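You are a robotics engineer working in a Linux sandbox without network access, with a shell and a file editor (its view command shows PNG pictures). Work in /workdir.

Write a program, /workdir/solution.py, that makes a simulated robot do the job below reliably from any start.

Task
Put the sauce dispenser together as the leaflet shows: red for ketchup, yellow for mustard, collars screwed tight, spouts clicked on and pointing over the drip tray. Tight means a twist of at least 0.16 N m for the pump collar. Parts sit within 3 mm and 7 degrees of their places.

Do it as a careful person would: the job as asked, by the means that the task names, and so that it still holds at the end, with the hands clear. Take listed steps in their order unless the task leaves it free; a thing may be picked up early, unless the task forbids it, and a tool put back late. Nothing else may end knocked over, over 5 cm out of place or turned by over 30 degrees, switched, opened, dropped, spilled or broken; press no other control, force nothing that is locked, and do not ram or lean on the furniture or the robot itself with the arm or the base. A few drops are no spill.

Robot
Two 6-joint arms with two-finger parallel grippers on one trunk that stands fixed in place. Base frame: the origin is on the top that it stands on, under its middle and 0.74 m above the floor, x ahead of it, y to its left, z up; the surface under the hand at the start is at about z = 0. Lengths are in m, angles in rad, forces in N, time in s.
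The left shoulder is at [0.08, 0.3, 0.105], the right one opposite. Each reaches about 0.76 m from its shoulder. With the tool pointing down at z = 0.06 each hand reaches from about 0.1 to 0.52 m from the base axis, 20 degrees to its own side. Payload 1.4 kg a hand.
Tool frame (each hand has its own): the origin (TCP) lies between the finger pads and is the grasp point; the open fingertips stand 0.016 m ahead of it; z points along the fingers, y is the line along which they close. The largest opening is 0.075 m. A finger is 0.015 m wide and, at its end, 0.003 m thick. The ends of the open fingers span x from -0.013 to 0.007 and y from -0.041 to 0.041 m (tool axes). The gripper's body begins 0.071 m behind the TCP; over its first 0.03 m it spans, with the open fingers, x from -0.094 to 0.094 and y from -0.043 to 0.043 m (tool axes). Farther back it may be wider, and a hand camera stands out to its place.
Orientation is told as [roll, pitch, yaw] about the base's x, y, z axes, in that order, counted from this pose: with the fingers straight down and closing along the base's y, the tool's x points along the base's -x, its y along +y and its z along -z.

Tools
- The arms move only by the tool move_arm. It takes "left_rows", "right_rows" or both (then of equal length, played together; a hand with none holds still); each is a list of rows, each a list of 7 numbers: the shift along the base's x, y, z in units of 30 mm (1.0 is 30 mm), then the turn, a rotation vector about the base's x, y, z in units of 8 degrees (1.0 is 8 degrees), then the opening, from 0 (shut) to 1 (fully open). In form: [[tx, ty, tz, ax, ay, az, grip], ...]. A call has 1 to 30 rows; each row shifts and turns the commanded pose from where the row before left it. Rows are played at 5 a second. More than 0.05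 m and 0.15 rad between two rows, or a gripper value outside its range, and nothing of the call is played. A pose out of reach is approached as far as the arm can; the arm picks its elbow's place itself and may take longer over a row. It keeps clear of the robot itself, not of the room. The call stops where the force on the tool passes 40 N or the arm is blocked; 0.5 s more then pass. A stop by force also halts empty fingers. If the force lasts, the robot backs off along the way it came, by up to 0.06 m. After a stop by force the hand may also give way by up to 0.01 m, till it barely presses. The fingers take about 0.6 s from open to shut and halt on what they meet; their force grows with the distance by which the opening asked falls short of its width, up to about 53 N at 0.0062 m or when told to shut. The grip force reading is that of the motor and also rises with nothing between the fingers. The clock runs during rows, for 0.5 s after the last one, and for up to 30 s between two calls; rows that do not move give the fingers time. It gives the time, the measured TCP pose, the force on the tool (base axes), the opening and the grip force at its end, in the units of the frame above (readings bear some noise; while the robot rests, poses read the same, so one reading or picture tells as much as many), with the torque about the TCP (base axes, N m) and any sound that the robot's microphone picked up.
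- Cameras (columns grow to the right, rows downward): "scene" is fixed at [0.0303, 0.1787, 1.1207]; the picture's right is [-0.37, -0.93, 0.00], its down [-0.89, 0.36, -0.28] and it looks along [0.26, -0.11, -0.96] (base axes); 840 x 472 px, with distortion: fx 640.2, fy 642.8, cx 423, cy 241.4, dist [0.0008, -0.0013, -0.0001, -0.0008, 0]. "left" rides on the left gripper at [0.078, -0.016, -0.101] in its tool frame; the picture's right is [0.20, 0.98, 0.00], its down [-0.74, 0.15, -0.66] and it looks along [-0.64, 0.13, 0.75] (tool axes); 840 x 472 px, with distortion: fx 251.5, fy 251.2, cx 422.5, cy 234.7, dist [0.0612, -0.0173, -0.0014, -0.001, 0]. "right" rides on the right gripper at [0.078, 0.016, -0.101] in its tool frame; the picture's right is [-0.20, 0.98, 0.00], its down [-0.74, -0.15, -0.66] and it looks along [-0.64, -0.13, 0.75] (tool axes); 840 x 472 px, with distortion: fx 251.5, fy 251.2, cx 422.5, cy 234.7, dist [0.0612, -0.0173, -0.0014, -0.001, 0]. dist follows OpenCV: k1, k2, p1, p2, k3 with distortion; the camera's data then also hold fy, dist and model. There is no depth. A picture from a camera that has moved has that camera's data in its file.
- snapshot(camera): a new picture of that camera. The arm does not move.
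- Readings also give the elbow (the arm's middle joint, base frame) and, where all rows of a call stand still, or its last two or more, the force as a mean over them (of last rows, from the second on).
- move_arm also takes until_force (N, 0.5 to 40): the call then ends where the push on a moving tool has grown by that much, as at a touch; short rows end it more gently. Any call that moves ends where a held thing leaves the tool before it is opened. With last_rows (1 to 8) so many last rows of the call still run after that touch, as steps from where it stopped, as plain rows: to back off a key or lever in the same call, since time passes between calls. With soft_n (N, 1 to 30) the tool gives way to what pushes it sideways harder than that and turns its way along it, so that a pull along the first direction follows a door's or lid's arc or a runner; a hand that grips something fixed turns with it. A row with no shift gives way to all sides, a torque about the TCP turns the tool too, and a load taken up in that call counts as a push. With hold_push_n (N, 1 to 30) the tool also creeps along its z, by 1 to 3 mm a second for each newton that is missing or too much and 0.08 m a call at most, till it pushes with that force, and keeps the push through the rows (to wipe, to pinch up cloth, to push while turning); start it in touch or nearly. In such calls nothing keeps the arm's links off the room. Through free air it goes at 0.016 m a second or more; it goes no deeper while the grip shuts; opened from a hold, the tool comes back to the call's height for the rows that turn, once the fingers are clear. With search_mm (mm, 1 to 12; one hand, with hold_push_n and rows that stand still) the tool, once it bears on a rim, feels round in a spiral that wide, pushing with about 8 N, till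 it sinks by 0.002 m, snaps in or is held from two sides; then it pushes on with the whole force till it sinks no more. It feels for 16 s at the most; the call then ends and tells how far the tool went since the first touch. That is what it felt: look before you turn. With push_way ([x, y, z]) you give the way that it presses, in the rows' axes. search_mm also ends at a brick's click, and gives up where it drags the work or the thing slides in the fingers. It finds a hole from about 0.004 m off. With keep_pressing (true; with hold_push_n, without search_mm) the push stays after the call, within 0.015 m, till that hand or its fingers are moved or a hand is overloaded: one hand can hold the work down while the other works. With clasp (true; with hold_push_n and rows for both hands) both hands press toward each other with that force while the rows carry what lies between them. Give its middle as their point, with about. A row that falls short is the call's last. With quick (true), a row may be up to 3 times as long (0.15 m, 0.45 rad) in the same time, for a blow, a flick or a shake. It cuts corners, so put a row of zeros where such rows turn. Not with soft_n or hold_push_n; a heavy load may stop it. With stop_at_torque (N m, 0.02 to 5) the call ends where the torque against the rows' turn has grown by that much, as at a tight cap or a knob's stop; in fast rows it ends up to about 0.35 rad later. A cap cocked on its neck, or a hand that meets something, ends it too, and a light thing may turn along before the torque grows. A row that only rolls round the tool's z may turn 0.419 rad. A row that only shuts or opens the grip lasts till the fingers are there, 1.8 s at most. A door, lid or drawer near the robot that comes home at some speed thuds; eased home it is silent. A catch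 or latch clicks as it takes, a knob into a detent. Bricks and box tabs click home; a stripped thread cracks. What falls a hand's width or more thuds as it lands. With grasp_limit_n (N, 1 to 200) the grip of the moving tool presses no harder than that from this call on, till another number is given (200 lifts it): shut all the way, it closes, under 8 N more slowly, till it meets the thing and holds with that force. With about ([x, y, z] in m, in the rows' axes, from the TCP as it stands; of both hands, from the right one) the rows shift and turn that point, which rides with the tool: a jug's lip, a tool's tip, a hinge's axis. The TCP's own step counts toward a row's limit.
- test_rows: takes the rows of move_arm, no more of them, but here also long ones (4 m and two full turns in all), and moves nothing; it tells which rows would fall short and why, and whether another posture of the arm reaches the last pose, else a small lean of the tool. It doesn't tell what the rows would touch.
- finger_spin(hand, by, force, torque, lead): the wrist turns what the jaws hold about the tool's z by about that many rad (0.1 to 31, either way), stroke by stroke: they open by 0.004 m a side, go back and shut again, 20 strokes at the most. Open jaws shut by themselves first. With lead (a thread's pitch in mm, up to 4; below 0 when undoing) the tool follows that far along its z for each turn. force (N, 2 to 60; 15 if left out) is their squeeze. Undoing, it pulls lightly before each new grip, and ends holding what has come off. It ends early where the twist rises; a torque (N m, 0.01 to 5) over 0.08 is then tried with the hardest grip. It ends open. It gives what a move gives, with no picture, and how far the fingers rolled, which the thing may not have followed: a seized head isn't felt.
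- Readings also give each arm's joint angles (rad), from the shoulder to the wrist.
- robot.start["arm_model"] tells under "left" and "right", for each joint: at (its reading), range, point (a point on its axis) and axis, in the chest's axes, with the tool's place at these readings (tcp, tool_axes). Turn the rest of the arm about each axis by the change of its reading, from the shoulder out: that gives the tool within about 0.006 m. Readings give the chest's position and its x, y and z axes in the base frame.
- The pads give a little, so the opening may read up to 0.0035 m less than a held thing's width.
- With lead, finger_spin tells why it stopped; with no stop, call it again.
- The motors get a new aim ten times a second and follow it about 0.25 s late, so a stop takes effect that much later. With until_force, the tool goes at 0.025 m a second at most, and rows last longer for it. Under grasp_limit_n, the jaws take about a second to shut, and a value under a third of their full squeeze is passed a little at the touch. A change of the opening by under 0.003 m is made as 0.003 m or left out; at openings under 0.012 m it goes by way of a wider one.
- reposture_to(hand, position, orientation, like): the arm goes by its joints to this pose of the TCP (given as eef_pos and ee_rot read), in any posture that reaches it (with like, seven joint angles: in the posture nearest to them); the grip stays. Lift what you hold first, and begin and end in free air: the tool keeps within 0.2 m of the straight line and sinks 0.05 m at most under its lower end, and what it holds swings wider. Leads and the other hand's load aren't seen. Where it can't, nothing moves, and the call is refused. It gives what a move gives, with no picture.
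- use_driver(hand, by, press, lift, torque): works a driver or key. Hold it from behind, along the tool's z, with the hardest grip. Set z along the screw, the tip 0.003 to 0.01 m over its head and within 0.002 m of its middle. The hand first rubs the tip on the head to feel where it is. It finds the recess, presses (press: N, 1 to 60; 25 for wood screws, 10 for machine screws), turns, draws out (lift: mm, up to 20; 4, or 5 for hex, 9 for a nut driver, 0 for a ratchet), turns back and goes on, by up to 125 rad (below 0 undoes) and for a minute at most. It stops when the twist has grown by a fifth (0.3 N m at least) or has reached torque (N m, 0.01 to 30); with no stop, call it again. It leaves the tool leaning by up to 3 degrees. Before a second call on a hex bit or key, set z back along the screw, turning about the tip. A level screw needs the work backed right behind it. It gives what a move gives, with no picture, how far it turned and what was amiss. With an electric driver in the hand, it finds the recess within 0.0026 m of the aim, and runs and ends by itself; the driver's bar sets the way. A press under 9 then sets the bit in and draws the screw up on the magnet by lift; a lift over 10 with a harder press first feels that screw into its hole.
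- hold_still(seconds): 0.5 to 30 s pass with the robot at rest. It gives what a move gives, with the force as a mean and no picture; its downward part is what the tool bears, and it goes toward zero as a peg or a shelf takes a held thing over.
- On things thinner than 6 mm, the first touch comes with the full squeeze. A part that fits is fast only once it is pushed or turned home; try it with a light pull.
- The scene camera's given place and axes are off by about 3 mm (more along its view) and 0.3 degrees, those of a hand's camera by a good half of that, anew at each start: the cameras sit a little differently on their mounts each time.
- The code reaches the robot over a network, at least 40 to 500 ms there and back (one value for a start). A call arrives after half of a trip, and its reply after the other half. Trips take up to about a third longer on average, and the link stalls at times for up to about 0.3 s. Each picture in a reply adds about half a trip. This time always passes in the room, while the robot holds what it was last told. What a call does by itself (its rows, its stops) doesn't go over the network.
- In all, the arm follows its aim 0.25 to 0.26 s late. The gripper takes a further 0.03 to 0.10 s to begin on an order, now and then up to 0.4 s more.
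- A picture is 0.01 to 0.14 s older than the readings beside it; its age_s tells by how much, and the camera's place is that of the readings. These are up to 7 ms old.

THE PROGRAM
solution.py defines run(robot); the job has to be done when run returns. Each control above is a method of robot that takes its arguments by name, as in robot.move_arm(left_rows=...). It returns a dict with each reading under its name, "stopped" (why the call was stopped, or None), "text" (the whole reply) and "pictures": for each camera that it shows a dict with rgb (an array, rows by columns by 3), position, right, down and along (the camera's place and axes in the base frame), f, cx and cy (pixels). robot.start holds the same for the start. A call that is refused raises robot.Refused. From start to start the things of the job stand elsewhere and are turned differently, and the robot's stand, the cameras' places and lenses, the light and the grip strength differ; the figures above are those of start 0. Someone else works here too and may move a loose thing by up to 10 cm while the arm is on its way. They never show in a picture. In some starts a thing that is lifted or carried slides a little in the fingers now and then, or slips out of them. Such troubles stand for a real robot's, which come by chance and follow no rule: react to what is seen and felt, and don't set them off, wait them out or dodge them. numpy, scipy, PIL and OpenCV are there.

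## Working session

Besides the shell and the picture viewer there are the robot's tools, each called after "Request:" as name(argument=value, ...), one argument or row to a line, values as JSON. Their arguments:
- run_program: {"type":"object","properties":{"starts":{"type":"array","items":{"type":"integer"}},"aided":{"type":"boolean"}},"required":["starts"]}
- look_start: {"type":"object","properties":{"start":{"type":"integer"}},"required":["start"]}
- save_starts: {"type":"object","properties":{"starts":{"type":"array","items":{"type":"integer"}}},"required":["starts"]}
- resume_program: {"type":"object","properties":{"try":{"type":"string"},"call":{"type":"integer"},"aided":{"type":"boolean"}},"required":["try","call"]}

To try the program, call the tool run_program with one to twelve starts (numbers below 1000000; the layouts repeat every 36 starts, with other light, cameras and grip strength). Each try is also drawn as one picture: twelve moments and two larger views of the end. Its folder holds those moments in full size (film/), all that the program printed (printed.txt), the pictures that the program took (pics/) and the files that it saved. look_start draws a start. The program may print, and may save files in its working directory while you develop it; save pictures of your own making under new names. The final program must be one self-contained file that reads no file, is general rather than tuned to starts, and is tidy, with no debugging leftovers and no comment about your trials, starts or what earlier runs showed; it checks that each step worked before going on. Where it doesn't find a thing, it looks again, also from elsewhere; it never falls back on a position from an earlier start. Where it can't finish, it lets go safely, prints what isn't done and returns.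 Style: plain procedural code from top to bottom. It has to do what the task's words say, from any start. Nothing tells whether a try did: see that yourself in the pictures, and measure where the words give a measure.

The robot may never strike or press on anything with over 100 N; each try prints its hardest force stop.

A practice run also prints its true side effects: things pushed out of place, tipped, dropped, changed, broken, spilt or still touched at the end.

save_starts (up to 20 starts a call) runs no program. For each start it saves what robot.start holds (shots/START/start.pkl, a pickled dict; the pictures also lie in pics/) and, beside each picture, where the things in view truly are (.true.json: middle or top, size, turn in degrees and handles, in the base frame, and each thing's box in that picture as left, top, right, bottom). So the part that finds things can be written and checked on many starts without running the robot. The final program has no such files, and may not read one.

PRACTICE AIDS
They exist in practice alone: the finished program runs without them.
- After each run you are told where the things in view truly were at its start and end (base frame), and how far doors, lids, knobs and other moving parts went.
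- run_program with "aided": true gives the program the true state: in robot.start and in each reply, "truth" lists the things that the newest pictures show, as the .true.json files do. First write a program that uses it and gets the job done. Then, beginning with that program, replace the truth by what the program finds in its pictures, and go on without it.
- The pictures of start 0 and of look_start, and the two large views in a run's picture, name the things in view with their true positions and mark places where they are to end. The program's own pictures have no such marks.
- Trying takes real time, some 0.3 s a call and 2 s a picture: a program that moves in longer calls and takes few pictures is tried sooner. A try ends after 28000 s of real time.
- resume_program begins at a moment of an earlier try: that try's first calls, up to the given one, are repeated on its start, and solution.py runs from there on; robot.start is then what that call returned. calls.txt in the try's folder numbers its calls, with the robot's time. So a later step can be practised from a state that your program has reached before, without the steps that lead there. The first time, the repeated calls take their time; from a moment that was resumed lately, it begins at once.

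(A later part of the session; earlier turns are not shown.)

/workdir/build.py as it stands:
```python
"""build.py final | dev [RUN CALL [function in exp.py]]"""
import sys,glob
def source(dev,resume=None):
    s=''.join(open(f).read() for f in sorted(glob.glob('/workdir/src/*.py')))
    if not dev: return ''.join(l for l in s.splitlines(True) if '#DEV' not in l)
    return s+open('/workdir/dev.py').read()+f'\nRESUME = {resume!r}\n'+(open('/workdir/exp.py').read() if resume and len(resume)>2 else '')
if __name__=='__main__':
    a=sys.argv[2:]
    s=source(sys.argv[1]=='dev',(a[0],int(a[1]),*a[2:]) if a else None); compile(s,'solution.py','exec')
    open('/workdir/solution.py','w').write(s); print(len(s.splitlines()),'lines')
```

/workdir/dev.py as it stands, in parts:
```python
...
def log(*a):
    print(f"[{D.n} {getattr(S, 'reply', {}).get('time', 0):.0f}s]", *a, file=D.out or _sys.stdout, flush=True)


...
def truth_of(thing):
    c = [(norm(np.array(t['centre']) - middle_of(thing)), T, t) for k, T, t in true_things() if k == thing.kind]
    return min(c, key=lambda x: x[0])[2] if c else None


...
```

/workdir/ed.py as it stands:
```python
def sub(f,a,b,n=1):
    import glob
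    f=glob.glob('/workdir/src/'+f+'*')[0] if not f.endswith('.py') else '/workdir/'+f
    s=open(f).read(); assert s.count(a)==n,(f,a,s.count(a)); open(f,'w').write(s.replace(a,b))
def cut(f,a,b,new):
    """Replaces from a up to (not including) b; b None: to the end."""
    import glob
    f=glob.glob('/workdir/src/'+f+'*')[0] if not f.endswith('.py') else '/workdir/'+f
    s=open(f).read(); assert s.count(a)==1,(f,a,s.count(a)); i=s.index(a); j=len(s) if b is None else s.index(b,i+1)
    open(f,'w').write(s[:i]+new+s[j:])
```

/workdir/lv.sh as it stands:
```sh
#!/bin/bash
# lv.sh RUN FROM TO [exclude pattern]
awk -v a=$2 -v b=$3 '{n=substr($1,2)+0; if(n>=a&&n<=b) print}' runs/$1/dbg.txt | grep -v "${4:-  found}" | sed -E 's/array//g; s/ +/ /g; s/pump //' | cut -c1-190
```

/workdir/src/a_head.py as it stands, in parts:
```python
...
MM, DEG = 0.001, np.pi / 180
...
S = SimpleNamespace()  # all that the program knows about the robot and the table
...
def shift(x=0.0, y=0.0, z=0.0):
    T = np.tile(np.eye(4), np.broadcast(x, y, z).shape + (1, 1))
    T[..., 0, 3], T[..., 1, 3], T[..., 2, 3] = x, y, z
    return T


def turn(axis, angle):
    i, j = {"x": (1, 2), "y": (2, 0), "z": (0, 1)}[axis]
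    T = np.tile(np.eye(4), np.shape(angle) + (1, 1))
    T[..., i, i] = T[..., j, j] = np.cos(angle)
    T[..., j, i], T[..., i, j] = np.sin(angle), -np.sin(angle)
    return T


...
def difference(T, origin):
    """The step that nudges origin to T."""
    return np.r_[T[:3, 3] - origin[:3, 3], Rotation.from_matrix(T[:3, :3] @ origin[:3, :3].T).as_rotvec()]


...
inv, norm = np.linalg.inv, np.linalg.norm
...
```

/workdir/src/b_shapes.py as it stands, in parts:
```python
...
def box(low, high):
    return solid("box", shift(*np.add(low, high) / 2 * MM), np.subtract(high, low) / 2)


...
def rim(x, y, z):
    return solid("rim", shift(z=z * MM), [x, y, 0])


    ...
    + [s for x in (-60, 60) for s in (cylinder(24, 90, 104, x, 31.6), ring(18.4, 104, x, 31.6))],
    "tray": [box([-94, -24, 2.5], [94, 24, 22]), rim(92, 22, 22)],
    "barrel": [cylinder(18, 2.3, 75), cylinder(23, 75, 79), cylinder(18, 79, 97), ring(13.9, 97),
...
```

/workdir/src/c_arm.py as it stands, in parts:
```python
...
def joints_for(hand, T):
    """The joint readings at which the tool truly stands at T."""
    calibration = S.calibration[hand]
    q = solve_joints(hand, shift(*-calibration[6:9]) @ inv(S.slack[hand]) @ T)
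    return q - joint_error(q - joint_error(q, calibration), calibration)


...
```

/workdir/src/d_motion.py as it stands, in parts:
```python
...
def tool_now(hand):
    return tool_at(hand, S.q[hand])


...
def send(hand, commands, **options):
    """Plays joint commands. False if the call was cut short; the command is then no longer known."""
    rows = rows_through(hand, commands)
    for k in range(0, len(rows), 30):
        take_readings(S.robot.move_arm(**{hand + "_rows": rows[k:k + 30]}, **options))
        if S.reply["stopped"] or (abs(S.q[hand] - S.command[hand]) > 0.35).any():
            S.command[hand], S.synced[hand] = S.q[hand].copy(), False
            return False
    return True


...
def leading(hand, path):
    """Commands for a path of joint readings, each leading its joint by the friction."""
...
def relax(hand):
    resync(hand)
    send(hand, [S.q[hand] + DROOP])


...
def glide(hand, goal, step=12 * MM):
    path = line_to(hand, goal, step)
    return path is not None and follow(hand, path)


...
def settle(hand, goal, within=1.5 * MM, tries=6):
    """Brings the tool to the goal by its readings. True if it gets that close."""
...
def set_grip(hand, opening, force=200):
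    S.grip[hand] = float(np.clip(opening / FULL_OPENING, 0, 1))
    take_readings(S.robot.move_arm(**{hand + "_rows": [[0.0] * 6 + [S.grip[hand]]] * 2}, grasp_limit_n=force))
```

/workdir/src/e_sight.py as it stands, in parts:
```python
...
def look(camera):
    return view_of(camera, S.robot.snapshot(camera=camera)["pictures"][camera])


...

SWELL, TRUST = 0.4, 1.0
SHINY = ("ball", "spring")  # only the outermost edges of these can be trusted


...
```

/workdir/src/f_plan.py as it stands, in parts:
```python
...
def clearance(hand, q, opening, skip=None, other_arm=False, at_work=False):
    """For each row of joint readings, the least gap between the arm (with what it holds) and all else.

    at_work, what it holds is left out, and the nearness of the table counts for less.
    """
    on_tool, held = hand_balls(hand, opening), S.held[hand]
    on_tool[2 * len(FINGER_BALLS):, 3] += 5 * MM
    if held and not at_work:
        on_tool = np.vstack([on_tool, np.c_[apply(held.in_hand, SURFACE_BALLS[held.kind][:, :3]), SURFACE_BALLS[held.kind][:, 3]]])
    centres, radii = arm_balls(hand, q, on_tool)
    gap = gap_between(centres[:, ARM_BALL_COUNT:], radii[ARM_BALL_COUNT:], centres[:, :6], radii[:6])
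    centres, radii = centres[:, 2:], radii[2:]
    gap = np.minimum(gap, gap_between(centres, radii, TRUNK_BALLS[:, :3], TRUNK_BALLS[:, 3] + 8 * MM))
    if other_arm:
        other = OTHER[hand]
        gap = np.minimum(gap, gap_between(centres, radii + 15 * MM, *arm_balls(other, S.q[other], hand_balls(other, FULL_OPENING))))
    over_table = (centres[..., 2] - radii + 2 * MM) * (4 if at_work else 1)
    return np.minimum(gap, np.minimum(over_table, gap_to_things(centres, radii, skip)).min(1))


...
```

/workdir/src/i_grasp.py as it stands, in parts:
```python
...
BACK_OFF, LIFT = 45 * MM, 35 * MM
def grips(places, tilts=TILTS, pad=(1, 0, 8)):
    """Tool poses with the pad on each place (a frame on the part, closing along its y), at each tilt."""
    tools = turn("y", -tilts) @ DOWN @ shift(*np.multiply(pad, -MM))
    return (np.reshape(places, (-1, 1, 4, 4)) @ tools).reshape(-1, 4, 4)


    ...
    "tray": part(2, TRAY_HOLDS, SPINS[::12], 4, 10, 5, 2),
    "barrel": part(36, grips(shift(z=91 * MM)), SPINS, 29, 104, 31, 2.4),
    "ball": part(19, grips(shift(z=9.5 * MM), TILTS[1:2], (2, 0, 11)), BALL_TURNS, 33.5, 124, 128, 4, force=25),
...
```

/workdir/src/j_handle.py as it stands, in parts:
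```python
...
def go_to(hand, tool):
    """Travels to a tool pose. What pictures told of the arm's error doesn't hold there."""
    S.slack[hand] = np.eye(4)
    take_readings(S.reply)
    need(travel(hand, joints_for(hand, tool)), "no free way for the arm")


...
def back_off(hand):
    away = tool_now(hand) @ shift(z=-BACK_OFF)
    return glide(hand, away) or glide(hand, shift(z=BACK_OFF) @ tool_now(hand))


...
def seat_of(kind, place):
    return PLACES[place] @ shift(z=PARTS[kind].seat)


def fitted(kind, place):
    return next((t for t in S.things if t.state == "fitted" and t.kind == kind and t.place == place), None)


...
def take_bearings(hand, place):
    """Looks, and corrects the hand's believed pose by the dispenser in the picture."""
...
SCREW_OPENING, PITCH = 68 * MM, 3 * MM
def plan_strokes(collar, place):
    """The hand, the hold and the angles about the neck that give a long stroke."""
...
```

View /workdir/start0/pics/000_scene.png

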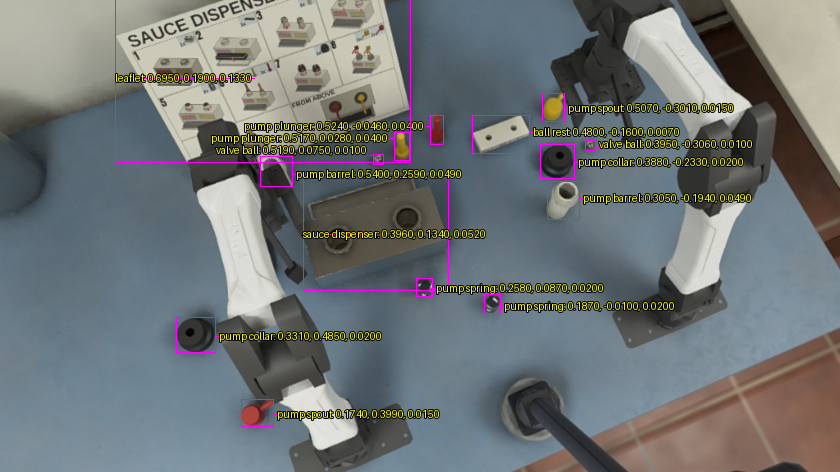

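```bash
cd /workdir && cat show.py cp.py hv.py t1.py off.py | head -200; ls runs; ls runs/019_start21
```

```text
"""show.py RUN [-s scale] [-c cols] [-z x0,y0,x1,y1] [-r] idx...   (no idx: list)"""
import sys,pickle,glob,argparse
import build
from lg import sheet
exec(compile(build.source(True),'sol','exec'))
def logof(run): return pickle.load(open(f'/workdir/runs/{run}/log.pkl','rb'))
import functools,os
@functools.lru_cache(None)
def files_of(run):
    fs=sorted((f for f in glob.glob(f'/workdir/runs/{run}/pics/*.png') if int(os.path.basename(f).split('_')[0])>0),key=lambda f:int(os.path.basename(f).split('_')[0]))
    ns=[p['rgb'] for c in logof(run)['calls'][1:] if isinstance(c[2],dict) for p in (c[2].get('pictures') or {}).values()]
    return dict(zip(ns[::-1],fs[::-1]))
def rgb_of(run,n,cam): return cv2.imread(files_of(run)[n] if n else f'/workdir/runs/{run}/pics/000_{cam}.png')[:,:,::-1].copy()
class RS:
    def __init__(s,start): s.start=start
def restore(run,lg,m):
    begin(RS(lg.get('first') or lg['calls'][0][2]))
    S.missing=[]; D.truth=m['truth']
    S.things,S.q,S.opening,S.calibration=m['things'],dict(m['q']),m['opening'],m['calibration']
    vars(S).update(m.get('extra',{}))
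    S.dispenser=next((t for t in S.things if t.kind=='dispenser'),None)
    rgb=rgb_of(run,m['n'],m['camera'])
    v=SimpleNamespace(camera=m['camera'],T=m['T'],f=m['f'],centre=m['centre'],dist=m['dist'],rgb=rgb,tones=None,n=m['n'],image=cv2.GaussianBlur(rgb.astype(np.float32),(0,0),.6))
    v.q=S.q.get(m['camera']); v.robot=np.unpackbits(m['robot']).reshape(rgb.shape[:2])>0 if 'robot' in m else robot_mask(v)
    return v
def overlay(v,sc=1,robot=True,dots=True,gain=1.0):
    im=cv2.resize(np.clip(v.rgb*gain,0,255).astype(np.uint8),None,fx=sc,fy=sc,interpolation=cv2.INTER_CUBIC)
    if robot:
        cs,_=cv2.findContours(cv2.resize(v.robot.astype(np.uint8),None,fx=sc,fy=sc,interpolation=0),cv2.RETR_LIST,cv2.CHAIN_APPROX_NONE); cv2.drawContours(im,cs,-1,(255,0,255),1)
    for t in S.things if dots else []:
        e=edge_terms(v,t,t.T[:3,3],2)
        if e:
            for u in e.pixels: cv2.circle(im,tuple(np.round((u+.5)*sc-.5).astype(int)),0 if sc<2.5 else 1,(0,255,0) if t.state!='held' else (0,255,255),-1)
    return im
def crop(run,n,kind,size=520,gain=1.3,dots=True,k=1.1,v=None,t=None):
    if v is None:
        lg=logof(run); m=[m for m in lg['views'] if m['n']==n][-1]; v=restore(run,lg,m)
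    if t is None: t=min((t for t in S.things if t.kind==kind),key=lambda t:norm(middle_of(t)-apply(v.T,np.array([0,0,.13]))))
    p=middle_of(t); d=(p-v.T[:3,3])@v.T[:3,2]; u=project(v,p); sc=size/2/(RADIUS[t.kind]/d*v.f[0]*k)
    im=cv2.warpAffine(np.clip(v.rgb*float(gain),0,255).astype(np.uint8),np.array([[sc,0,size/2-sc*u[0]],[0,sc,size/2-sc*u[1]]]),(size,size),flags=cv2.INTER_CUBIC)
    for t in S.things if dots else []:
        e=edge_terms(v,t,t.T[:3,3],2)
        for w in e.pixels if e else []: cv2.circle(im,tuple(np.round((w-u)*sc+size/2).astype(int)),1,(0,255,0),-1)
    return im
if __name__=='__main__':
    ap=argparse.ArgumentParser();ap.add_argument('run');ap.add_argument('idx',nargs='*',type=int);ap.add_argument('-s',type=float,default=1);ap.add_argument('-c',type=int,default=2)
    ap.add_argument('-z');ap.add_argument('-r',action='store_true');ap.add_argument('-p',action='store_true');ap.add_argument('-g',type=float,default=1.0);a=ap.parse_args()
    lg=logof(a.run)
    if not a.idx: print(' '.join(f"{m['n']}:{m['tag']}" for m in lg['views'])); sys.exit()
    ims=[];labels=[]
    for n in a.idx:
        m=[m for m in lg['views'] if m['n']==n][-1]
        im=overlay(restore(a.run,lg,m),a.s,a.r,not a.p,a.g)
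        if a.z: x0,y0,x1,y1=[int(int(x)*a.s) for x in a.z.split(',')]; im=im[y0:y1,x0:x1]
        ims.append(im);labels.append(f"{n} {m['tag']}")
    sheet(ims,'/workdir/v/a.png',a.c,1,labels)
from show import *
def at(run,n=None,upto=None):
    """State at checkpoint n (last if None), with readings of call upto."""
    lg=logof(run); pts=lg['points']; p=pts[-1] if n is None else [p for p in pts if p[0]==n][0]
    vars(S).update(p[2]); set_room(np.unpackbits(p[2]['room']).reshape(MAP_SIZE)>0)
    calls=[c for c in lg['calls'] if isinstance(c[2],dict)]
    n0=first_n(run); take_readings([c for c in calls[:(upto or p[0])-n0+1] if 'left_ee_rot' in c[2]][-1][2]); S.robot=None
    return lg,p[1]
def first_n(run):
    lg=logof(run); calls=[c for c in lg['calls'] if isinstance(c[2],dict)]
    for i,c in enumerate(calls):
        if c[0]=='snapshot': return list(c[2]['pictures'].values())[0]['rgb']-i
def roomimg(sc=4):
    h=(S.room==0).sum(2); im=cv2.applyColorMap((h*7).astype(np.uint8),cv2.COLORMAP_JET)[:,:,::-1].copy(); im[h==0]=255
    im=cv2.resize(im[::-1,::-1],None,fx=sc,fy=sc,interpolation=0)
    px=lambda p:(int((0.9-p[1])/CELL*sc-sc/2),int((1.0-p[0])/CELL*sc-sc/2))
    for t in S.things:
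        cv2.polylines(im,[cv2.convexHull(np.array([px(p) for p in apply(t.T,POINTS[t.kind])]))],True,(0,0,0),1)
    for hd in SIDE:
        c,r=arm_balls(hd,S.q[hd],hand_balls(hd,S.opening[hd]))
        for a,b in zip(c,r): cv2.circle(im,px(a),int(b/CELL*sc),(255,0,255),1)
    return im
def trace(run,hand,a,b):
    lg=logof(run); calls=[c for c in lg['calls'] if isinstance(c[2],dict)]; n0=first_n(run); q0=None
    for n in range(a,b+1):
        c=calls[n-n0]
        if hand+'_ee_rot' not in c[2]: print(n,c[0]); continue
        q=solve_joints(hand,read_pose(c[2],hand))
        print(n,c[0][:4],((q-q0)*1e3).round(0) if q0 is not None else q,np.round(np.multiply(c[2][hand+'_eef_pos'],1e3),1),c[2][hand+'_force'],c[2][hand+'_torque'],c[2]['stopped'] or ''); q0=q
"""Collects the picks of some runs, with the true in-hand place."""
from cp import *
import copy
D.out=open('/dev/null','w')
def picks(runs):
  out=[]
  for run in runs:
    lg=logof(run); V=lg['views']; calls=[c for c in lg['calls'] if isinstance(c[2],dict)]; n0=first_n(run)
    for i,m in enumerate(V):
        if m['tag'] not in('held','lifted') or V[i-1]['tag']!='loose' or i+1>=len(V): continue
        hand=m['camera']; nxt=[x for x in V[i+1:i+3] if x['tag']=='high']
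        if not nxt: continue
        vl=restore(run,lg,V[i-1]); k=[j for j,t in enumerate(m['things']) if t.state=='held'][0]; th=m['things'][k]
        lo=min((t for t in S.things if t.kind==th.kind),key=lambda t:norm(t.T[:2,3]-th.T[:2,3]))
        g=[c for c in calls[V[i-1]['n']-n0:m['n']-n0] if 'grasp_limit_n' in c[1]][-1]
        tool=tool_at(hand,solve_joints(hand,read_pose(g[2],hand))); nom=inv(tool)@lo.T
        c=np.array([0,0,.019]) if th.kind=='tray' else np.array([0,0,{'barrel':.091,'spring':.032,'plunger':.068,'collar':.034,'spout':.014,'ball':.0095}[th.kind]])
        y=apply(nom,c)[1]; nom=shift(y=(np.sign(y)*.023 if th.kind=='tray' and abs(y)<.04 else 0 if th.kind!='tray' else y)-y)@nom
        vh=restore(run,lg,nxt[0]); S.held[hand]=t=[t for t in S.things if t.state=='held'][0]
        marks=[S.dispenser]+[x for x in S.things if x.state=='fitted' and x.kind in('barrel','collar')]
        mo,ma=refit(past_held(vh),marks,S.dispenser.T@shift(z=.05),[4,4,3,.5,.5,.7],np.zeros(6))
        toolh=inv(mo)@vh.T@inv(nudged(S.mount[hand],S.calibration[hand][9:]))
        d=terr(S.dispenser); p=np.array(truth_of(t)['centre']); dc=np.array(truth_of(S.dispenser)['centre'])
        p=middle_of(S.dispenser)+apply(turn('z',d[3]*DEG*0),p-dc)
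        true=apply(inv(toolh),p)
        v=restore(run,lg,m); toolv=v.T@inv(nudged(S.mount[hand],S.calibration[hand][9:])); t=[t for t in S.things if t.state=='held'][0]
        v.tones=None
        out.append(SimpleNamespace(run=run,n=m['n'],hand=hand,v=v,things=S.things,t=t,tool=toolv,nom=nom,true=true,cam=apply(inv(toolv),v.T[:3,3]),tilt=np.arccos(-toolv[2,2])/DEG))
  return out
CENTRE={'tray':11,'barrel':48.5,'spring':20,'plunger':40,'collar':20,'ball':9.5}
def err(p,ih):
    c=np.array([0,0,CENTRE[p.t.kind]])*MM if p.t.kind!='spout' else np.array([0,-.035,.015])
    e=apply(ih,c)-p.true; ray=p.true-p.cam; ray/=norm(ray); a=np.cross([0,1,0],ray); a/=norm(a)
    return np.array([e@ray,e@a,e@np.cross(ray,a)])/MM
if __name__=='__main__':
    P=picks(sys.argv[1:]); pickle.dump(P,open('picks.pkl','wb'))
from off import *
import time
res={}; t0=time.time()
D.found=lambda t,f:0
for s in [int(a) for a in sys.argv[1:]] or range(36):
    vs,tr=load(s); v=vs['scene']; out=[]; D.cands=[]
    D.truth=tr['scene']; tt=true_things()
    update_map([v])
    for t in S.things:
        e=terr(t); ok=e is not None and norm(e[:2])<16 and (len(e)<4 or abs(e[3])<8)
        mask_known([v],t); sc,sh=evidence([v],t,t.T)
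        res.setdefault(t.kind,[]).append((ok,sc))
        if not ok: out.append(f"F:{t.kind[:4]}{sc:.2f}/{sh:.1f}"+(f"y{e[3]:.0f}" if e is not None and len(e)>3 and norm(e[:2])<60 else ''))
    for k,T,x in tt:
        if not any(t.kind==k and norm(t.T[:2,3]-T[:2,3])<.016 for t in S.things):
            mask_known([v]); sh=likeness(v,new_thing(k,'red' if k in('plunger','spout') else None),T)[1]
            if sh>.45: out.append(f"M:{k[:4]}{sh:.1f}")
    if out: print(s,*out,end=' | ',flush=True)
print('\n',time.time()-t0)
for k,r in res.items():
    r=np.array(r); g=r[:,0]>0; print(k,g.sum(),np.percentile(r[g,1],[0,10,50]).round(2),end='; ')
from show import *
import json
def load(s):
    st=pickle.load(open(f'/workdir/shots/{s}/start.pkl','rb')); begin(RS(st))
    tr={c:json.load(open(f'/workdir/shots/{s}/pics/000_{c}.true.json'))['things'] for c in ('scene','left','right')}
    allt={(t['name'],tuple(t['centre'])):t for c in tr for t in tr[c]}
    D.truth=list(allt.values())
    vs={}
    for c in tr: vs[c]=view_of(c,st['pictures'][c]); vs[c].rgb=st['pictures'][c]['rgb']
    return vs,tr
003_start4
004_start4
005_start21
005_start4
005_start40
006_start4
007_start0
007_start4
008_start0
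009_start4
010_start4
011_start4
012_start21
013_start21
014_start21
015_start21
016_start21
017_start21
018_start21
019_start21
019_start4
calls.txt
dbg.txt
film
film.png
log.pkl
pics
printed.txt
solution.py
```

```bash
cd /workdir && ./lv.sh 019_start21 430 1300 "  found" | cut -c1-170 | head -70; tail -3 runs/019_start21/dbg.txt runs/019_start4/dbg.txt | cut -c1-200; ls -l --time-style=full-iso runs/019_start*/solution.py runs/019_start*/dbg.txt runs/019_start*/film.png
```

```text
[431 530s] sunk True [183.3, 177.3, 174.3] [ 0.038 0.039 -7.635] [ 0.865 -0.512 -7.635]
[434 535s] lowered [-2.433 -0.235 5.19 ] [2.1, 0.1, 5.0]
[437 538s] seated 0.76 [ 0.303 0.104 9.285 -0.186 0.196 -0. ] bear 0.80 [-1.263 -0.148 0.441 0.166 -0.096 -0.066] ('collar', [0.35, 0.128, 0.121], 124.0, 0, [0.101, 0.141
[437 538s] DONE collar red
[437 538s] SCREW left 12 [-360. -240.] 1.73
[448 558s] stroke 8.2 10 11.3 [-0.04, -0.08, 0.08] [-3.9, 2.7, -0.4] 0.67 ('collar', [0.35, 0.128, 0.121], 124.0, 0, [0.101, 0.141]) bear 0.75
[457 577s] stroke 7.6 10 11.6 [0.05, -0.19, 0.11] [-4.2, 1.6, -0.1] 0.66 ('collar', [0.35, 0.128, 0.12], 7.0, 0, [0.1, 0.14]) bear 0.74
[466 596s] stroke 7.7 10 8.1 [-0.01, -0.14, 0.09] [-4.1, 1.8, -0.6] 0.69 ('collar', [0.35, 0.128, 0.119], -110.0, 0, [0.099, 0.139]) bear 0.74
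[475 616s] stroke 7.0 10 10.2 [0.0, 0.0, 0.08] [-2.8, 2.1, 0.5] 0.64 ('collar', [0.35, 0.128, 0.118], 133.0, 0, [0.098, 0.138]) bear 0.74
[486 637s] stroke 6.0 10 10.1 [0.0, -0.27, 0.09] [-4.6, 2.8, -0.1] 0.70 ('collar', [0.35, 0.128, 0.117], 15.0, 0, [0.097, 0.137]) bear 0.76
[495 656s] stroke 5.5 10 10.2 [0.07, 0.04, 0.07] [-3.8, 2.2, 0.7] 0.66 ('collar', [0.35, 0.128, 0.116], -104.0, 0, [0.096, 0.136]) bear 0.71
[504 675s] stroke 4.9 10 7.3 [0.07, 0.0, 0.1] [-4.1, 0.9, 0.0] 0.63 ('collar', [0.35, 0.128, 0.115], 137.0, 0, [0.095, 0.135]) bear 0.70
[509 684s] refit dispenser [0.65 0.64 0.5 0.62 0.59 0.47 0.45 0.64 0.45]
[517 699s] stroke 3.1 10 9.0 [0.07, -0.07, 0.1] [-4.2, 1.8, 0.0] 0.68 ('collar', [0.35, 0.128, 0.114], 20.0, 0, [0.094, 0.134]) bear 0.65
[524 710s] refit dispenser [0.64 0.59 0.49 0.54 0.56 0.59 0.44 0.55 0.53]
[532 726s] stroke 4.1 10 12.1 [0.03, -0.05, 0.09] [-4.2, 0.7, 0.3] 0.63 ('collar', [0.35, 0.128, 0.113], -100.0, 0, [0.093, 0.133]) bear 0.64
[542 740s] refit dispenser [0.63 0.59 0.51 0.63 0.57 0.51 0.54 0.55 0.45]
[550 749s] NOTE move_arm stopped in row 21 (left hand): the held thing left the tool; the commanded pose is now the measured one stopped in row 21 (left hand): the held t
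[550 755s] stroke 3.7 10 1.0 [0.03, 0.03, 0.01] [0.4, -0.9, 0.5] 0.63 ('collar', [0.35, 0.128, 0.112], 141.0, 0, [0.092, 0.132]) bear 0.63
[556 765s] refit dispenser [0.61 0.58 0.56 0.46 0.61 0.45 0.45 0.56 0.57]
[562 772s] NOTE move_arm stopped in row 23 (left hand): the held thing left the tool; the commanded pose is now the measured one stopped in row 23 (left hand): the held t
[562 778s] stroke 1.9 10 0.1 [-0.04, -0.02, -0.05] [-0.7, 0.4, 0.0] 0.61 ('collar', [0.35, 0.128, 0.112], 124.0, 0, [0.092, 0.132]) bear 0.61
[569 789s] refit dispenser [0.61 0.61 0.6 0.59 0.46 0.48 0.48 0.62 0.49]
[572 793s] NOTE move_arm stopped in row 20 (left hand): the held thing left the tool; the commanded pose is now the measured one stopped in row 20 (left hand): the held t
[572 798s] stroke 1.3 10 0.9 [0.02, 0.01, 0.05] [-0.1, -0.1, 0.0] 0.61 ('collar', [0.35, 0.128, 0.112], 124.0, 0, [0.092, 0.132]) bear 0.61
[578 808s] refit dispenser [0.63 0.63 0.58 0.62 0.4 0.63 0.48 0.45 0.46]
[582 814s] NOTE move_arm stopped in row 15 (left hand): the held thing left the tool; the commanded pose is now the measured one stopped in row 15 (left hand): the held t
[582 818s] stroke 1.3 10 1.4 [0.12, 0.04, 0.01] [0.4, -0.6, 0.6] 0.61 ('collar', [0.35, 0.128, 0.112], 124.0, 0, [0.092, 0.132]) bear 0.63
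[592 833s] NOTE move_arm stopped in row 15 (left hand): the held thing left the tool; the commanded pose is now the measured one stopped in row 15 (left hand): the held t
[592 837s] stroke 0.8 10 0.4 [0.01, 0.06, -0.02] [0.6, -0.5, 0.9] 0.65 ('collar', [0.35, 0.128, 0.112], 124.0, 0, [0.092, 0.132]) bear 0.66
[603 853s] NOTE move_arm stopped in row 16 (left hand): the held thing left the tool; the commanded pose is now the measured one stopped in row 16 (left hand): the held t
[603 858s] stroke 0.4 10 0.6 [0.01, 0.19, 0.03] [2.2, -1.0, 0.1] 0.64 ('collar', [0.35, 0.128, 0.112], 124.0, 0, [0.092, 0.132]) bear 0.67
[613 873s] NOTE move_arm stopped in row 15 (left hand): the held thing left the tool; the commanded pose is now the measured one stopped in row 15 (left hand): the held t
[613 877s] stroke -0.6 10 0.1 [-0.04, -0.03, -0.09] [0.3, 0.8, -0.7] 0.64 ('collar', [0.35, 0.128, 0.112], 124.0, 0, [0.092, 0.132]) bear 0.74
[623 893s] NOTE move_arm stopped in row 15 (left hand): the held thing left the tool; the commanded pose is now the measured one stopped in row 15 (left hand): the held t
[623 897s] stroke -0.0 10 0.1 [-0.04, 0.01, -0.05] [-1.1, 0.7, -0.1] 0.68 ('collar', [0.35, 0.128, 0.112], 124.0, 0, [0.092, 0.132]) bear 0.77
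[633 912s] NOTE move_arm stopped in row 15 (left hand): the held thing left the tool; the commanded pose is now the measured one stopped in row 15 (left hand): the held t
[633 916s] stroke -0.8 10 0.3 [-0.01, 0.01, -0.04] [1.1, 0.0, 0.1] 0.64 ('collar', [0.35, 0.128, 0.112], 124.0, 0, [0.092, 0.132]) bear 0.75
[637 919s] refit collar [0.51 0.58]
[639 925s] SETBACK the collar isn't tight
[639 925s] SCREW left 12 [-360. -240.] 1.73
[646 934s] refit dispenser [0.64 0.61 0.62 0.53 0.65 0.5 0.35 0.48 0.49]
[651 941s] NOTE move_arm stopped in row 15 (left hand): the held thing left the tool; the commanded pose is now the measured one stopped in row 15 (left hand): the held t
[651 945s] stroke -0.8 10 0.6 [0.0, 0.01, 0.0] [-0.8, -0.8, -0.1] 0.70 ('collar', [0.35, 0.128, 0.112], 124.0, 0, [0.092, 0.132]) bear 0.64
[658 957s] refit dispenser [0.61 0.64 0.66 0.55 0.6 0.6 0.63 0.46 0.29]
[662 962s] NOTE move_arm stopped in row 21 (left hand): the held thing left the tool; the commanded pose is now the measured one stopped in row 21 (left hand): the held t
[662 967s] stroke -0.3 10 0.2 [0.03, -0.01, -0.07] [0.8, -1.4, 0.5] 0.66 ('collar', [0.35, 0.128, 0.112], 124.0, 0, [0.092, 0.132]) bear 0.61
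[672 982s] NOTE move_arm stopped in row 21 (left hand): the held thing left the tool; the commanded pose is now the measured one stopped in row 21 (left hand): the held t
[672 987s] stroke -1.1 10 0.8 [0.0, 0.04, 0.03] [0.5, -0.9, 0.0] 0.67 ('collar', [0.35, 0.128, 0.112], 124.0, 0, [0.092, 0.132]) bear 0.75
[682 1002s] NOTE move_arm stopped in row 25 (left hand): the held thing left the tool; the commanded pose is now the measured one stopped in row 25 (left hand): the held 
[682 1008s] stroke -0.6 10 0.8 [0.02, -0.03, -0.01] [-0.5, -1.8, -0.5] 0.63 ('collar', [0.35, 0.128, 0.112], 124.0, 0, [0.092, 0.132]) bear 0.75
[692 1023s] NOTE move_arm stopped in row 15 (left hand): the held thing left the tool; the commanded pose is now the measured one stopped in row 15 (left hand): the held 
[692 1027s] stroke -0.6 10 0.6 [-0.04, 0.03, -0.02] [0.2, 0.6, -1.0] 0.62 ('collar', [0.35, 0.128, 0.112], 124.0, 0, [0.092, 0.132]) bear 0.74
[702 1042s] NOTE move_arm stopped in row 21 (left hand): the held thing left the tool; the commanded pose is now the measured one stopped in row 21 (left hand): the held 
[702 1048s] stroke -0.5 10 0.9 [-0.01, 0.03, -0.02] [-1.1, -0.1, -0.5] 0.61 ('collar', [0.35, 0.128, 0.112], 124.0, 0, [0.092, 0.132]) bear 0.76
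[712 1062s] NOTE move_arm stopped in row 13 (left hand): the held thing left the tool; the commanded pose is now the measured one stopped in row 13 (left hand): the held 
[712 1066s] stroke -0.8 10 1.0 [0.0, 0.02, -0.01] [-0.1, 0.2, 0.0] 0.63 ('collar', [0.35, 0.128, 0.112], 124.0, 0, [0.092, 0.132]) bear 0.75
[723 1082s] NOTE move_arm stopped in row 15 (left hand): the held thing left the tool; the commanded pose is now the measured one stopped in row 15 (left hand): the held 
[723 1086s] stroke -0.7 10 5.6 [0.06, 0.04, -0.02] [1.1, -0.5, 1.2] 0.67 ('collar', [0.35, 0.128, 0.112], 124.0, 0, [0.092, 0.132]) bear 0.76
[724 1086s] NOTE reposture_to stopped (left hand): the held thing left the tool; the commanded pose is now the measured one stopped (left hand): the held thing left the t
[735 1111s] stroke 0.1 10 6.6 [-0.02, -0.07, 0.13] [-4.6, -0.2, -0.4] 0.63 ('collar', [0.35, 0.128, 0.112], 124.0, 0, [0.092, 0.132]) bear 0.75
[745 1131s] stroke -0.4 10 8.2 [0.01, -0.15, 0.2] [-5.1, 0.7, 0.4] 0.61 ('collar', [0.35, 0.128, 0.112], 124.0, 0, [0.092, 0.132]) bear 0.77
[755 1151s] stroke 0.0 10 8.5 [-0.03, -0.15, 0.25] [-5.0, 0.3, 0.0] 0.64 ('collar', [0.35, 0.128, 0.112], 124.0, 0, [0.092, 0.132]) bear 0.75
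[760 1158s] DONE tighten red
[761 1158s] PICK collar left 1.79 tilt 24 24 at [0.136 0.422] to [0.347 0.007 0.104]
[764 1165s] loose collar 0.57 0.77 [-5.879 2.977 0. ] err [-7.7 4.7 -0. ]
[772 1173s] loose collar 0.59 0.64 [ 0.489 -1.992 0. ] err [-7.2 2.7 -0. ]
[775 1175s] NOTE move_arm None left hand out of reach, approached as far as the arm can: row 1 (row 1: the arm would meet the robot's body; short by 0.009 m and 0.052 rad
[776 1176s] NOTE move_arm None left hand out of reach, approached as far as the arm can: row 1 (row 1: the arm would meet the robot's body; short by 0.005 m and 0.017 rad
[777 1177s] NOTE move_arm None left hand out of reach, approached as far as the arm can: row 1 (row 1: the arm would meet the robot's body; short by 0.005 m and 0.017 rad
-rw-r--r-- 1 agent agent   32285 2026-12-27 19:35:32.605439284 +0000 runs/019_start21/dbg.txt
-rw-r--r-- 1 agent agent 1370855 1970-01-01 00:00:00.000000000 +0000 runs/019_start21/film.png
-rw-r--r-- 1 agent agent   91491 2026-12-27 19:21:55.100411598 +0000 runs/019_start21/solution.py
-rw-r--r-- 1 agent agent   11810 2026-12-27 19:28:05.156889851 +0000 runs/019_start4/dbg.txt
-rw-r--r-- 1 agent agent 1380941 1970-01-01 00:00:00.000000000 +0000 runs/019_start4/film.png
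-rw-r--r-- 1 agent agent   91491 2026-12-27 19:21:54.508684827 +0000 runs/019_start4/solution.pytail: option used in invalid context -- 3
```

```bash
cd /workdir && tail -n 4 runs/019_start21/dbg.txt | cut -c1-200;  tail -n 2 runs/019_start4/dbg.txt | cut -c1-200; cat runs/019_start21/printed.txt | tail -n 5; nproc; free -m; du -sh runs/019_start21; df -h /workdir | tail -1
```

```text
[875 1294s]   miss [-24.848  42.676  22.333]
[875 1294s] SETBACK the hand can't get to the collar
[877 1295s]   NOTE move_arm None left hand out of reach, approached as far as the arm can: row 5 (row 5: the arm would meet the robot's body; short by 0.005 m and 0.0 rad)
[878 1300s] cpu 40
[419 475s] SETBACK no hand can reach the spring
[420 482s] cpu 32
Setback: the hand can't get to the collar
Setback: the hand can't get to the collar
Setback: the hand can't get to the collar
Setback: the hand can't get to the collar
Not done: collar (yellow), tighten (yellow), spout (red), spout (yellow)
2
               total        used        free      shared  buff/cache   available
Mem:            3984         335        3397          13         476        3649
Swap:              0           0           0
106M	runs/019_start21
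/dev/vda        252G  3.0G   79G   4% /
```

```bash
cd /workdir && cat > exp.py <<'EOF'


def twist_test(steps):
    place = "red"
    collar = fitted("collar", place)
    plan = plan_strokes(collar, place)
    hand, angles = plan.hand, plan.angles
    seat = S.dispenser.T @ seat_of("collar", place)
    tools = lambda a: seat @ turn("z", a) @ plan.hold
    set_grip(hand, SCREW_OPENING)
    a0 = angles[-4]
    go_to(hand, tools(a0) @ shift(z=-BACK_OFF))
    take_bearings(hand, place)
    glide(hand, tools(a0))
    take_bearings(hand, place)
    settle(hand, tools(a0))
    set_grip(hand, 0, 35)
    start = tool_now(hand)

    def twist(lead, snap=True):
        before = tool_now(hand)
        axis = shift(*(before @ inv(plan.hold))[:3, 3])
        q0 = S.q[hand]
        q = joints_for(hand, axis @ turn("z", -lead) @ inv(axis) @ before)
        send(hand, [leading(hand, [q])[0]] * 3)
        r = S.reply
        if snap:
            look(hand)
        log("twist", lead, "moved", round(-difference(tool_now(hand), before)[5], 3), "total", round(-difference(tool_now(hand), start)[5] / DEG, 1), ((S.q[hand] - q0) * 1e3).round(), r[hand + "_torque"], r[hand + "_force"], r[hand + "_grasp_force"],
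            snap and (truth_of(collar)["yaw"], truth_of(collar)["centre"], truth_of(S.dispenser)["yaw"]))

    for lead in (0.02, 0.03, 0.04, 0.04, 0.04):
        twist(lead)
    for lead in (-0.005, -0.01, -0.015, -0.02, -0.025, -0.03, -0.035, -0.04, -0.04, -0.04, -0.04, -0.04):
        twist(lead)
    for lead in (0.04,) * 9 + (0.05, 0.05, 0.06, 0.06, 0.08, 0.08, 0.1, 0.1, 0.12, 0.12, 0.15, 0.15, 0.2, 0.2):
        twist(lead)
    relax(hand)
    set_grip(hand, SCREW_OPENING)
    back_off(hand)
    import resource
    log("rss", resource.getrusage(resource.RUSAGE_SELF).ru_maxrss / 1e3)
EOF
python3 build.py dev 019_start21 760 twist_test
```

```text
2051 lines
```

Request:
resume_program(
  try="019_start21",
  call=760,
  aided=true,
)

```text
start 21: the program ran to its end; ended at 1230 s after 91 calls; force stops 0; side effects: none; picture: runs/020_start21/film.png
truly, at the start (base frame, m): sauce dispenser middle [0.317, 0.068, 0.052], turned -91.0 degrees; drip tray middle [0.469, 0.403, 0.011], turned 102.0 degrees; pump barrel middle [0.15, 0.023, 0.049], turned -12.0 degrees; valve ball middle [0.448, -0.044, 0.01], turned 118.0 degrees; pump spring middle [0.192, 0.181, 0.02], turned 172.0 degrees; pump plunger middle [0.323, -0.182, 0.04], turned -66.0 degrees; pump barrel middle [0.408, -0.111, 0.049], turned -60.0 degrees; valve ball middle [0.515, -0.234, 0.01], turned -29.0 degrees; pump spring middle [0.439, 0.239, 0.02], turned 16.0 degrees; pump plunger middle [0.444, 0.13, 0.04], turned -131.0 degrees; pump collar middle [0.138, 0.42, 0.02], turned -161.0 degrees; pump spout middle [0.25, 0.293, 0.015], turned 177.0 degrees; pump collar middle [0.217, -0.119, 0.02], turned 94.0 degrees; pump spout middle [0.462, -0.323, 0.015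], turned 95.0 degrees; ball rest middle [0.43, -0.21, 0.007], turned -90.0 degrees; leaflet middle [0.658, 0.093, 0.133], turned -92.0 degrees
truly, at the end (base frame, m): sauce dispenser middle [0.317, 0.068, 0.052], turned -91.0 degrees; drip tray middle [0.265, 0.071, 0.019], turned 89.0 degrees; pump plunger middle [0.35, 0.127, 0.135], turned -22.0 degrees; pump barrel middle [0.347, 0.008, 0.078], turned -58.0 degrees; pump plunger middle [0.348, 0.009, 0.135], turned -148.0 degrees; pump spout middle [0.25, 0.293, 0.015], turned 177.0 degrees; pump collar middle [0.35, 0.128, 0.112], turned 124.0 degrees; pump spout middle [0.462, -0.323, 0.015], turned 95.0 degrees; leaflet middle [0.658, 0.093, 0.133], turned -92.0 degrees; ball rest middle [0.43, -0.21, 0.007], turned -90.0 degrees
```

```bash
cd /workdir && ./lv.sh 020_start21 0 2000 "  found" | sed 's/\[0.35, 0.128, 0.112\], //' | cut -c1-150
```

```text
[769 1168s] twist 0.02 moved 0.004 total 0.2 [ 0. -0. 0. -1. -4. -4.] [-0.11, -0.04, 0.17] [-1.3, 2.1, 0.3] 32.7 (124.0, -91.0)
[771 1170s] twist 0.03 moved 0.002 total 0.3 [-0. -1. 1. -1. -2. -1.] [-0.05, 0.02, 0.3] [0.0, 0.5, -0.2] 32.8 (124.0, -91.0)
[773 1171s] twist 0.04 moved 0.001 total 0.4 [ 0. -0. 0. -0. -1. -1.] [-0.02, 0.04, 0.37] [-0.2, -0.2, 0.2] 32.3 (124.0, -91.0)
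[775 1173s] twist 0.04 moved 0.0 total 0.4 [-0. 0. -0. -0. -0. -0.] [0.01, 0.01, 0.39] [-0.1, -0.1, 0.4] 32.0 (124.0, -91.0)
[777 1174s] twist 0.04 moved 0.0 total 0.4 [-0. 0. 0. -0. -0. -0.] [0.05, 0.07, 0.41] [-0.4, -0.6, 0.0] 32.8 (124.0, -91.0)
[779 1175s] twist -0.005 moved -0.005 total 0.1 [-1. 0. -1. 2. 4. 6.] [-0.05, -0.03, 0.0] [-0.6, 1.7, 0.2] 32.8 (124.0, -91.0)
[781 1177s] twist -0.01 moved -0.001 total 0.1 [ 0. 0. -0. 0. 0. 1.] [-0.08, -0.04, -0.08] [-1.5, 1.0, -0.2] 33.2 (124.0, -91.0)
[783 1178s] twist -0.015 moved -0.002 total -0.0 [1. 0. 1. 1. 0. 1.] [-0.03, -0.02, -0.14] [-2.1, 1.0, 0.4] 33.1 (124.0, -91.0)
[785 1180s] twist -0.02 moved -0.001 total -0.1 [-1. -0. 0. -0. 2. 2.] [-0.08, 0.02, -0.27] [-1.1, 1.9, -0.2] 32.6 (124.0, -91.0)
[787 1181s] twist -0.025 moved -0.002 total -0.2 [ 1. 0. -1. 0. 0. 0.] [-0.08, 0.04, -0.23] [0.1, 0.6, 0.1] 32.8 (124.0, -91.0)
[789 1182s] twist -0.03 moved -0.011 total -0.8 [-1. -0. 1. 1. 4. 12.] [-0.23, -0.02, -0.24] [-1.3, 1.0, -0.9] 32.5 (124.0, -91.0)
[791 1184s] twist -0.035 moved -0.016 total -1.7 [-0. -0. -1. 2. 5. 16.] [-0.26, 0.01, -0.16] [-0.1, 1.1, 0.3] 30.7 (124.0, -91.0)
[793 1185s] twist -0.04 moved -0.01 total -2.3 [-0. -0. 1. 0. 2. 10.] [-0.49, 0.02, -0.38] [-0.4, 2.8, -1.4] 30.6 (124.0, -91.0)
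[795 1187s] twist -0.04 moved -0.008 total -2.8 [ 0. 1. -1. 2. 1. 8.] [-0.64, -0.05, -0.37] [-2.1, 3.7, -4.6] 30.4 (125.0, -91.0)
[797 1188s] twist -0.04 moved -0.01 total -3.3 [-1. 1. -1. 2. 2. 10.] [-0.62, -0.06, -0.4] [-3.0, 4.6, -4.2] 29.9 (125.0, -91.0)
[799 1189s] twist -0.04 moved -0.011 total -3.9 [ 1. 0. -2. 3. 1. 10.] [-0.6, -0.03, -0.36] [-3.4, 3.9, -4.8] 30.0 (126.0, -91.0)
[801 1191s] twist -0.04 moved -0.011 total -4.6 [ 0. 1. -1. 2. 2. 10.] [-0.63, -0.06, -0.33] [-3.4, 4.8, -4.8] 30.6 (126.0, -91.0)
[803 1192s] twist 0.04 moved 0.006 total -4.2 [-0. -1. 3. -4. -4. -6.] [-0.36, -0.05, 0.33] [1.1, 0.8, 0.2] 30.4 (126.0, -91.0)
[805 1194s] twist 0.04 moved 0.002 total -4.1 [-0. 0. -1. 0. -1. -1.] [-0.26, -0.01, 0.36] [-1.9, 1.8, 0.1] 30.6 (126.0, -91.0)
[807 1195s] twist 0.04 moved 0.0 total -4.1 [ 0. -0. -1. 1. 0. -0.] [-0.2, -0.04, 0.36] [-2.3, 1.9, 0.0] 30.3 (126.0, -91.0)
[809 1196s] twist 0.04 moved 0.0 total -4.1 [ 0. -0. 0. -0. -0. -1.] [-0.19, -0.05, 0.35] [-2.8, 1.3, -0.2] 30.3 (126.0, -91.0)
[811 1198s] twist 0.04 moved 0.0 total -4.0 [-0. 0. -0. -0. -0. -0.] [-0.23, 0.0, 0.3] [-2.3, 1.9, 0.6] 29.8 (126.0, -91.0)
[813 1199s] twist 0.04 moved 0.0 total -4.0 [ 0. -0. 0. -0. -0. -1.] [-0.24, -0.06, 0.33] [-2.6, 1.3, 0.7] 30.0 (126.0, -91.0)
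[815 1200s] twist 0.04 moved 0.001 total -4.0 [-0. 0. -1. 0. -0. -1.] [-0.27, -0.06, 0.32] [-2.4, 1.2, -0.3] 30.3 (126.0, -91.0)
[817 1202s] twist 0.04 moved 0.004 total -3.7 [ 1. 0. -1. -1. -2. -5.] [-0.08, 0.0, 0.39] [0.0, -0.5, -0.7] 30.5 (126.0, -91.0)
[819 1203s] twist 0.04 moved 0.001 total -3.7 [ 0. -0. -0. 0. -0. -1.] [-0.1, 0.03, 0.37] [-0.2, -0.7, 0.5] 30.3 (126.0, -91.0)
[821 1205s] twist 0.05 moved 0.011 total -3.1 [ -1. -0. 3. -3. -1. -10.] [-0.02, -0.06, 0.35] [0.2, -0.3, 1.1] 30.3 (125.0, -91.0)
[823 1206s] twist 0.05 moved 0.012 total -2.4 [ 1. -1. 2. -3. -2. -13.] [-0.01, -0.04, 0.36] [0.6, -0.9, 4.1] 30.1 (124.0, -91.0)
[825 1208s] twist 0.06 moved 0.01 total -1.8 [-0. 0. -1. -0. -1. -9.] [0.08, -0.03, 0.52] [1.6, -2.4, 3.6] 29.9 (124.0, -91.0)
[827 1209s] twist 0.06 moved 0.001 total -1.8 [ 0. -0. 1. -0. -1. -1.] [0.06, -0.02, 0.57] [0.3, -1.1, 4.0] 30.1 (124.0, -91.0)
[829 1210s] twist 0.08 moved 0.002 total -1.7 [-0. -0. -0. -1. -2. -1.] [0.19, 0.03, 0.74] [3.4, -2.4, 3.1] 30.1 (124.0, -91.0)
[831 1212s] twist 0.08 moved 0.001 total -1.6 [-0. -0. -0. -0. -1. -1.] [0.13, 0.01, 0.82] [3.3, -3.2, 2.5] 30.5 (124.0, -91.0)
[833 1213s] twist 0.1 moved 0.001 total -1.5 [ 1. -0. -0. 0. -1. -2.] [0.16, -0.01, 0.97] [1.6, -3.8, 0.8] 30.1 (124.0, -91.0)
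[835 1214s] twist 0.1 moved 0.001 total -1.5 [ 0. -1. 1. -1. -0. -1.] [0.2, -0.02, 0.98] [1.7, -3.2, 2.0] 30.8 (124.0, -91.0)
[837 1216s] twist 0.12 moved 0.03 total 0.2 [ 0. -0. 1. -7. -3. -31.] [0.08, 0.05, 0.86] [2.9, -1.9, 0.9] 31.0 (124.0, -91.0)
[839 1217s] twist 0.12 moved 0.04 total 2.6 [ -1. 0. -0. -8. -4. -40.] [0.09, 0.07, 0.73] [2.5, -1.5, 0.7] 32.7 (124.0, -91.0)
[841 1219s] twist 0.15 moved 0.079 total 7.1 [ 0. -5. 7. -21. -11. -80.] [0.19, 0.1, 0.62] [3.6, -2.5, 1.5] 29.7 (124.0, -91.0)
[843 1220s] twist 0.15 moved 0.121 total 14.1 [ 0. -2. 5. -30. -22. -120.] [0.09, 0.04, 0.26] [4.0, -3.0, 1.8] 26.8 (124.0, -91.0)
[845 1222s] twist 0.2 moved 0.145 total 22.4 [ 0. -6. 9. -35. -31. -143.] [0.19, 0.04, 0.48] [2.9, -3.2, 0.5] 26.4 (124.0, -91.0)
[846 1222s] NOTE move_arm stopped in row 4 (left hand): the held thing left the tool; the commanded pose is now the measured one stopped in row 4 (lef
[847 1225s] twist 0.2 moved 0.2 total 33.8 [ 4. -5. 1. -92. -58. -196.] [-0.04, 0.04, 0.02] [1.1, -0.6, 0.9] 16.9 (124.0, -91.0)
[851 1230s] rss 177.688
[851 1230s] cpu 2
```

```bash
cd /workdir && cat > t.py <<'EOF'
from ed import *
sub('e','''SWELL, TRUST = 0.4, 1.0
SHINY = ("ball", "spring")  # only the outermost edges of these can be trusted
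''','''SWELL = 0.25  # by how many pixels light and blur may make a whole outline look wider or narrower
TRUST = 0.1  # neighbouring edge points err alike, so each counts for this much of a measurement
SHINY = ("ball", "spring")  # these mirror their surroundings and show few true edges
''')
sub('b','box([-94, -24, 2.5], [94, 24, 22]), rim(92, 22, 22)','box([-93.6, -23.6, 2.5], [93.6, 23.6, 22]), rim(92, 22, 22)')
sub('i','grips(shift(z=91 * MM))','grips(shift(z=93 * MM))')
sub('f','centres[:, :6], radii[:6])\n','centres[:, :6], radii[:6] + 15 * MM)\n')
sub('d','''        if S.reply["stopped"] or (abs(S.q[hand] - S.command[hand]) > 0.35).any():''',
'''        if S.reply["stopped"] or "robot's body" in S.reply["text"] or (abs(S.q[hand] - S.command[hand]) > 0.35).any():''')
EOF
python3 t.py; grep -h "NOTE" runs/01[6-9]*/dbg.txt | sed -E 's/^\[[^]]*\] +//; s/[0-9.]+/N/g' | cut -c1-220 | sort | uniq -c | sort -rn | head -20
```

```text
     36 NOTE move_arm None left hand out of reach, approached as far as the arm can: row N (row N: the arm would meet the robot's body; short by N m and N rad)
     18 NOTE move_arm stopped in row N (left hand): the held thing left the tool; the commanded pose is now the measured one stopped in row N (left hand): the held thing left the tool; the commanded pose is now the measured one
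      2 NOTE move_arm None left hand out of reach, approached as far as the arm can: row N (row N: joint N at its end (N is at the shoulder); short by N m and N rad)
      1 NOTE reposture_to stopped (left hand): the held thing left the tool; the commanded pose is now the measured one stopped (left hand): the held thing left the tool; the commanded pose is now the measured one
```

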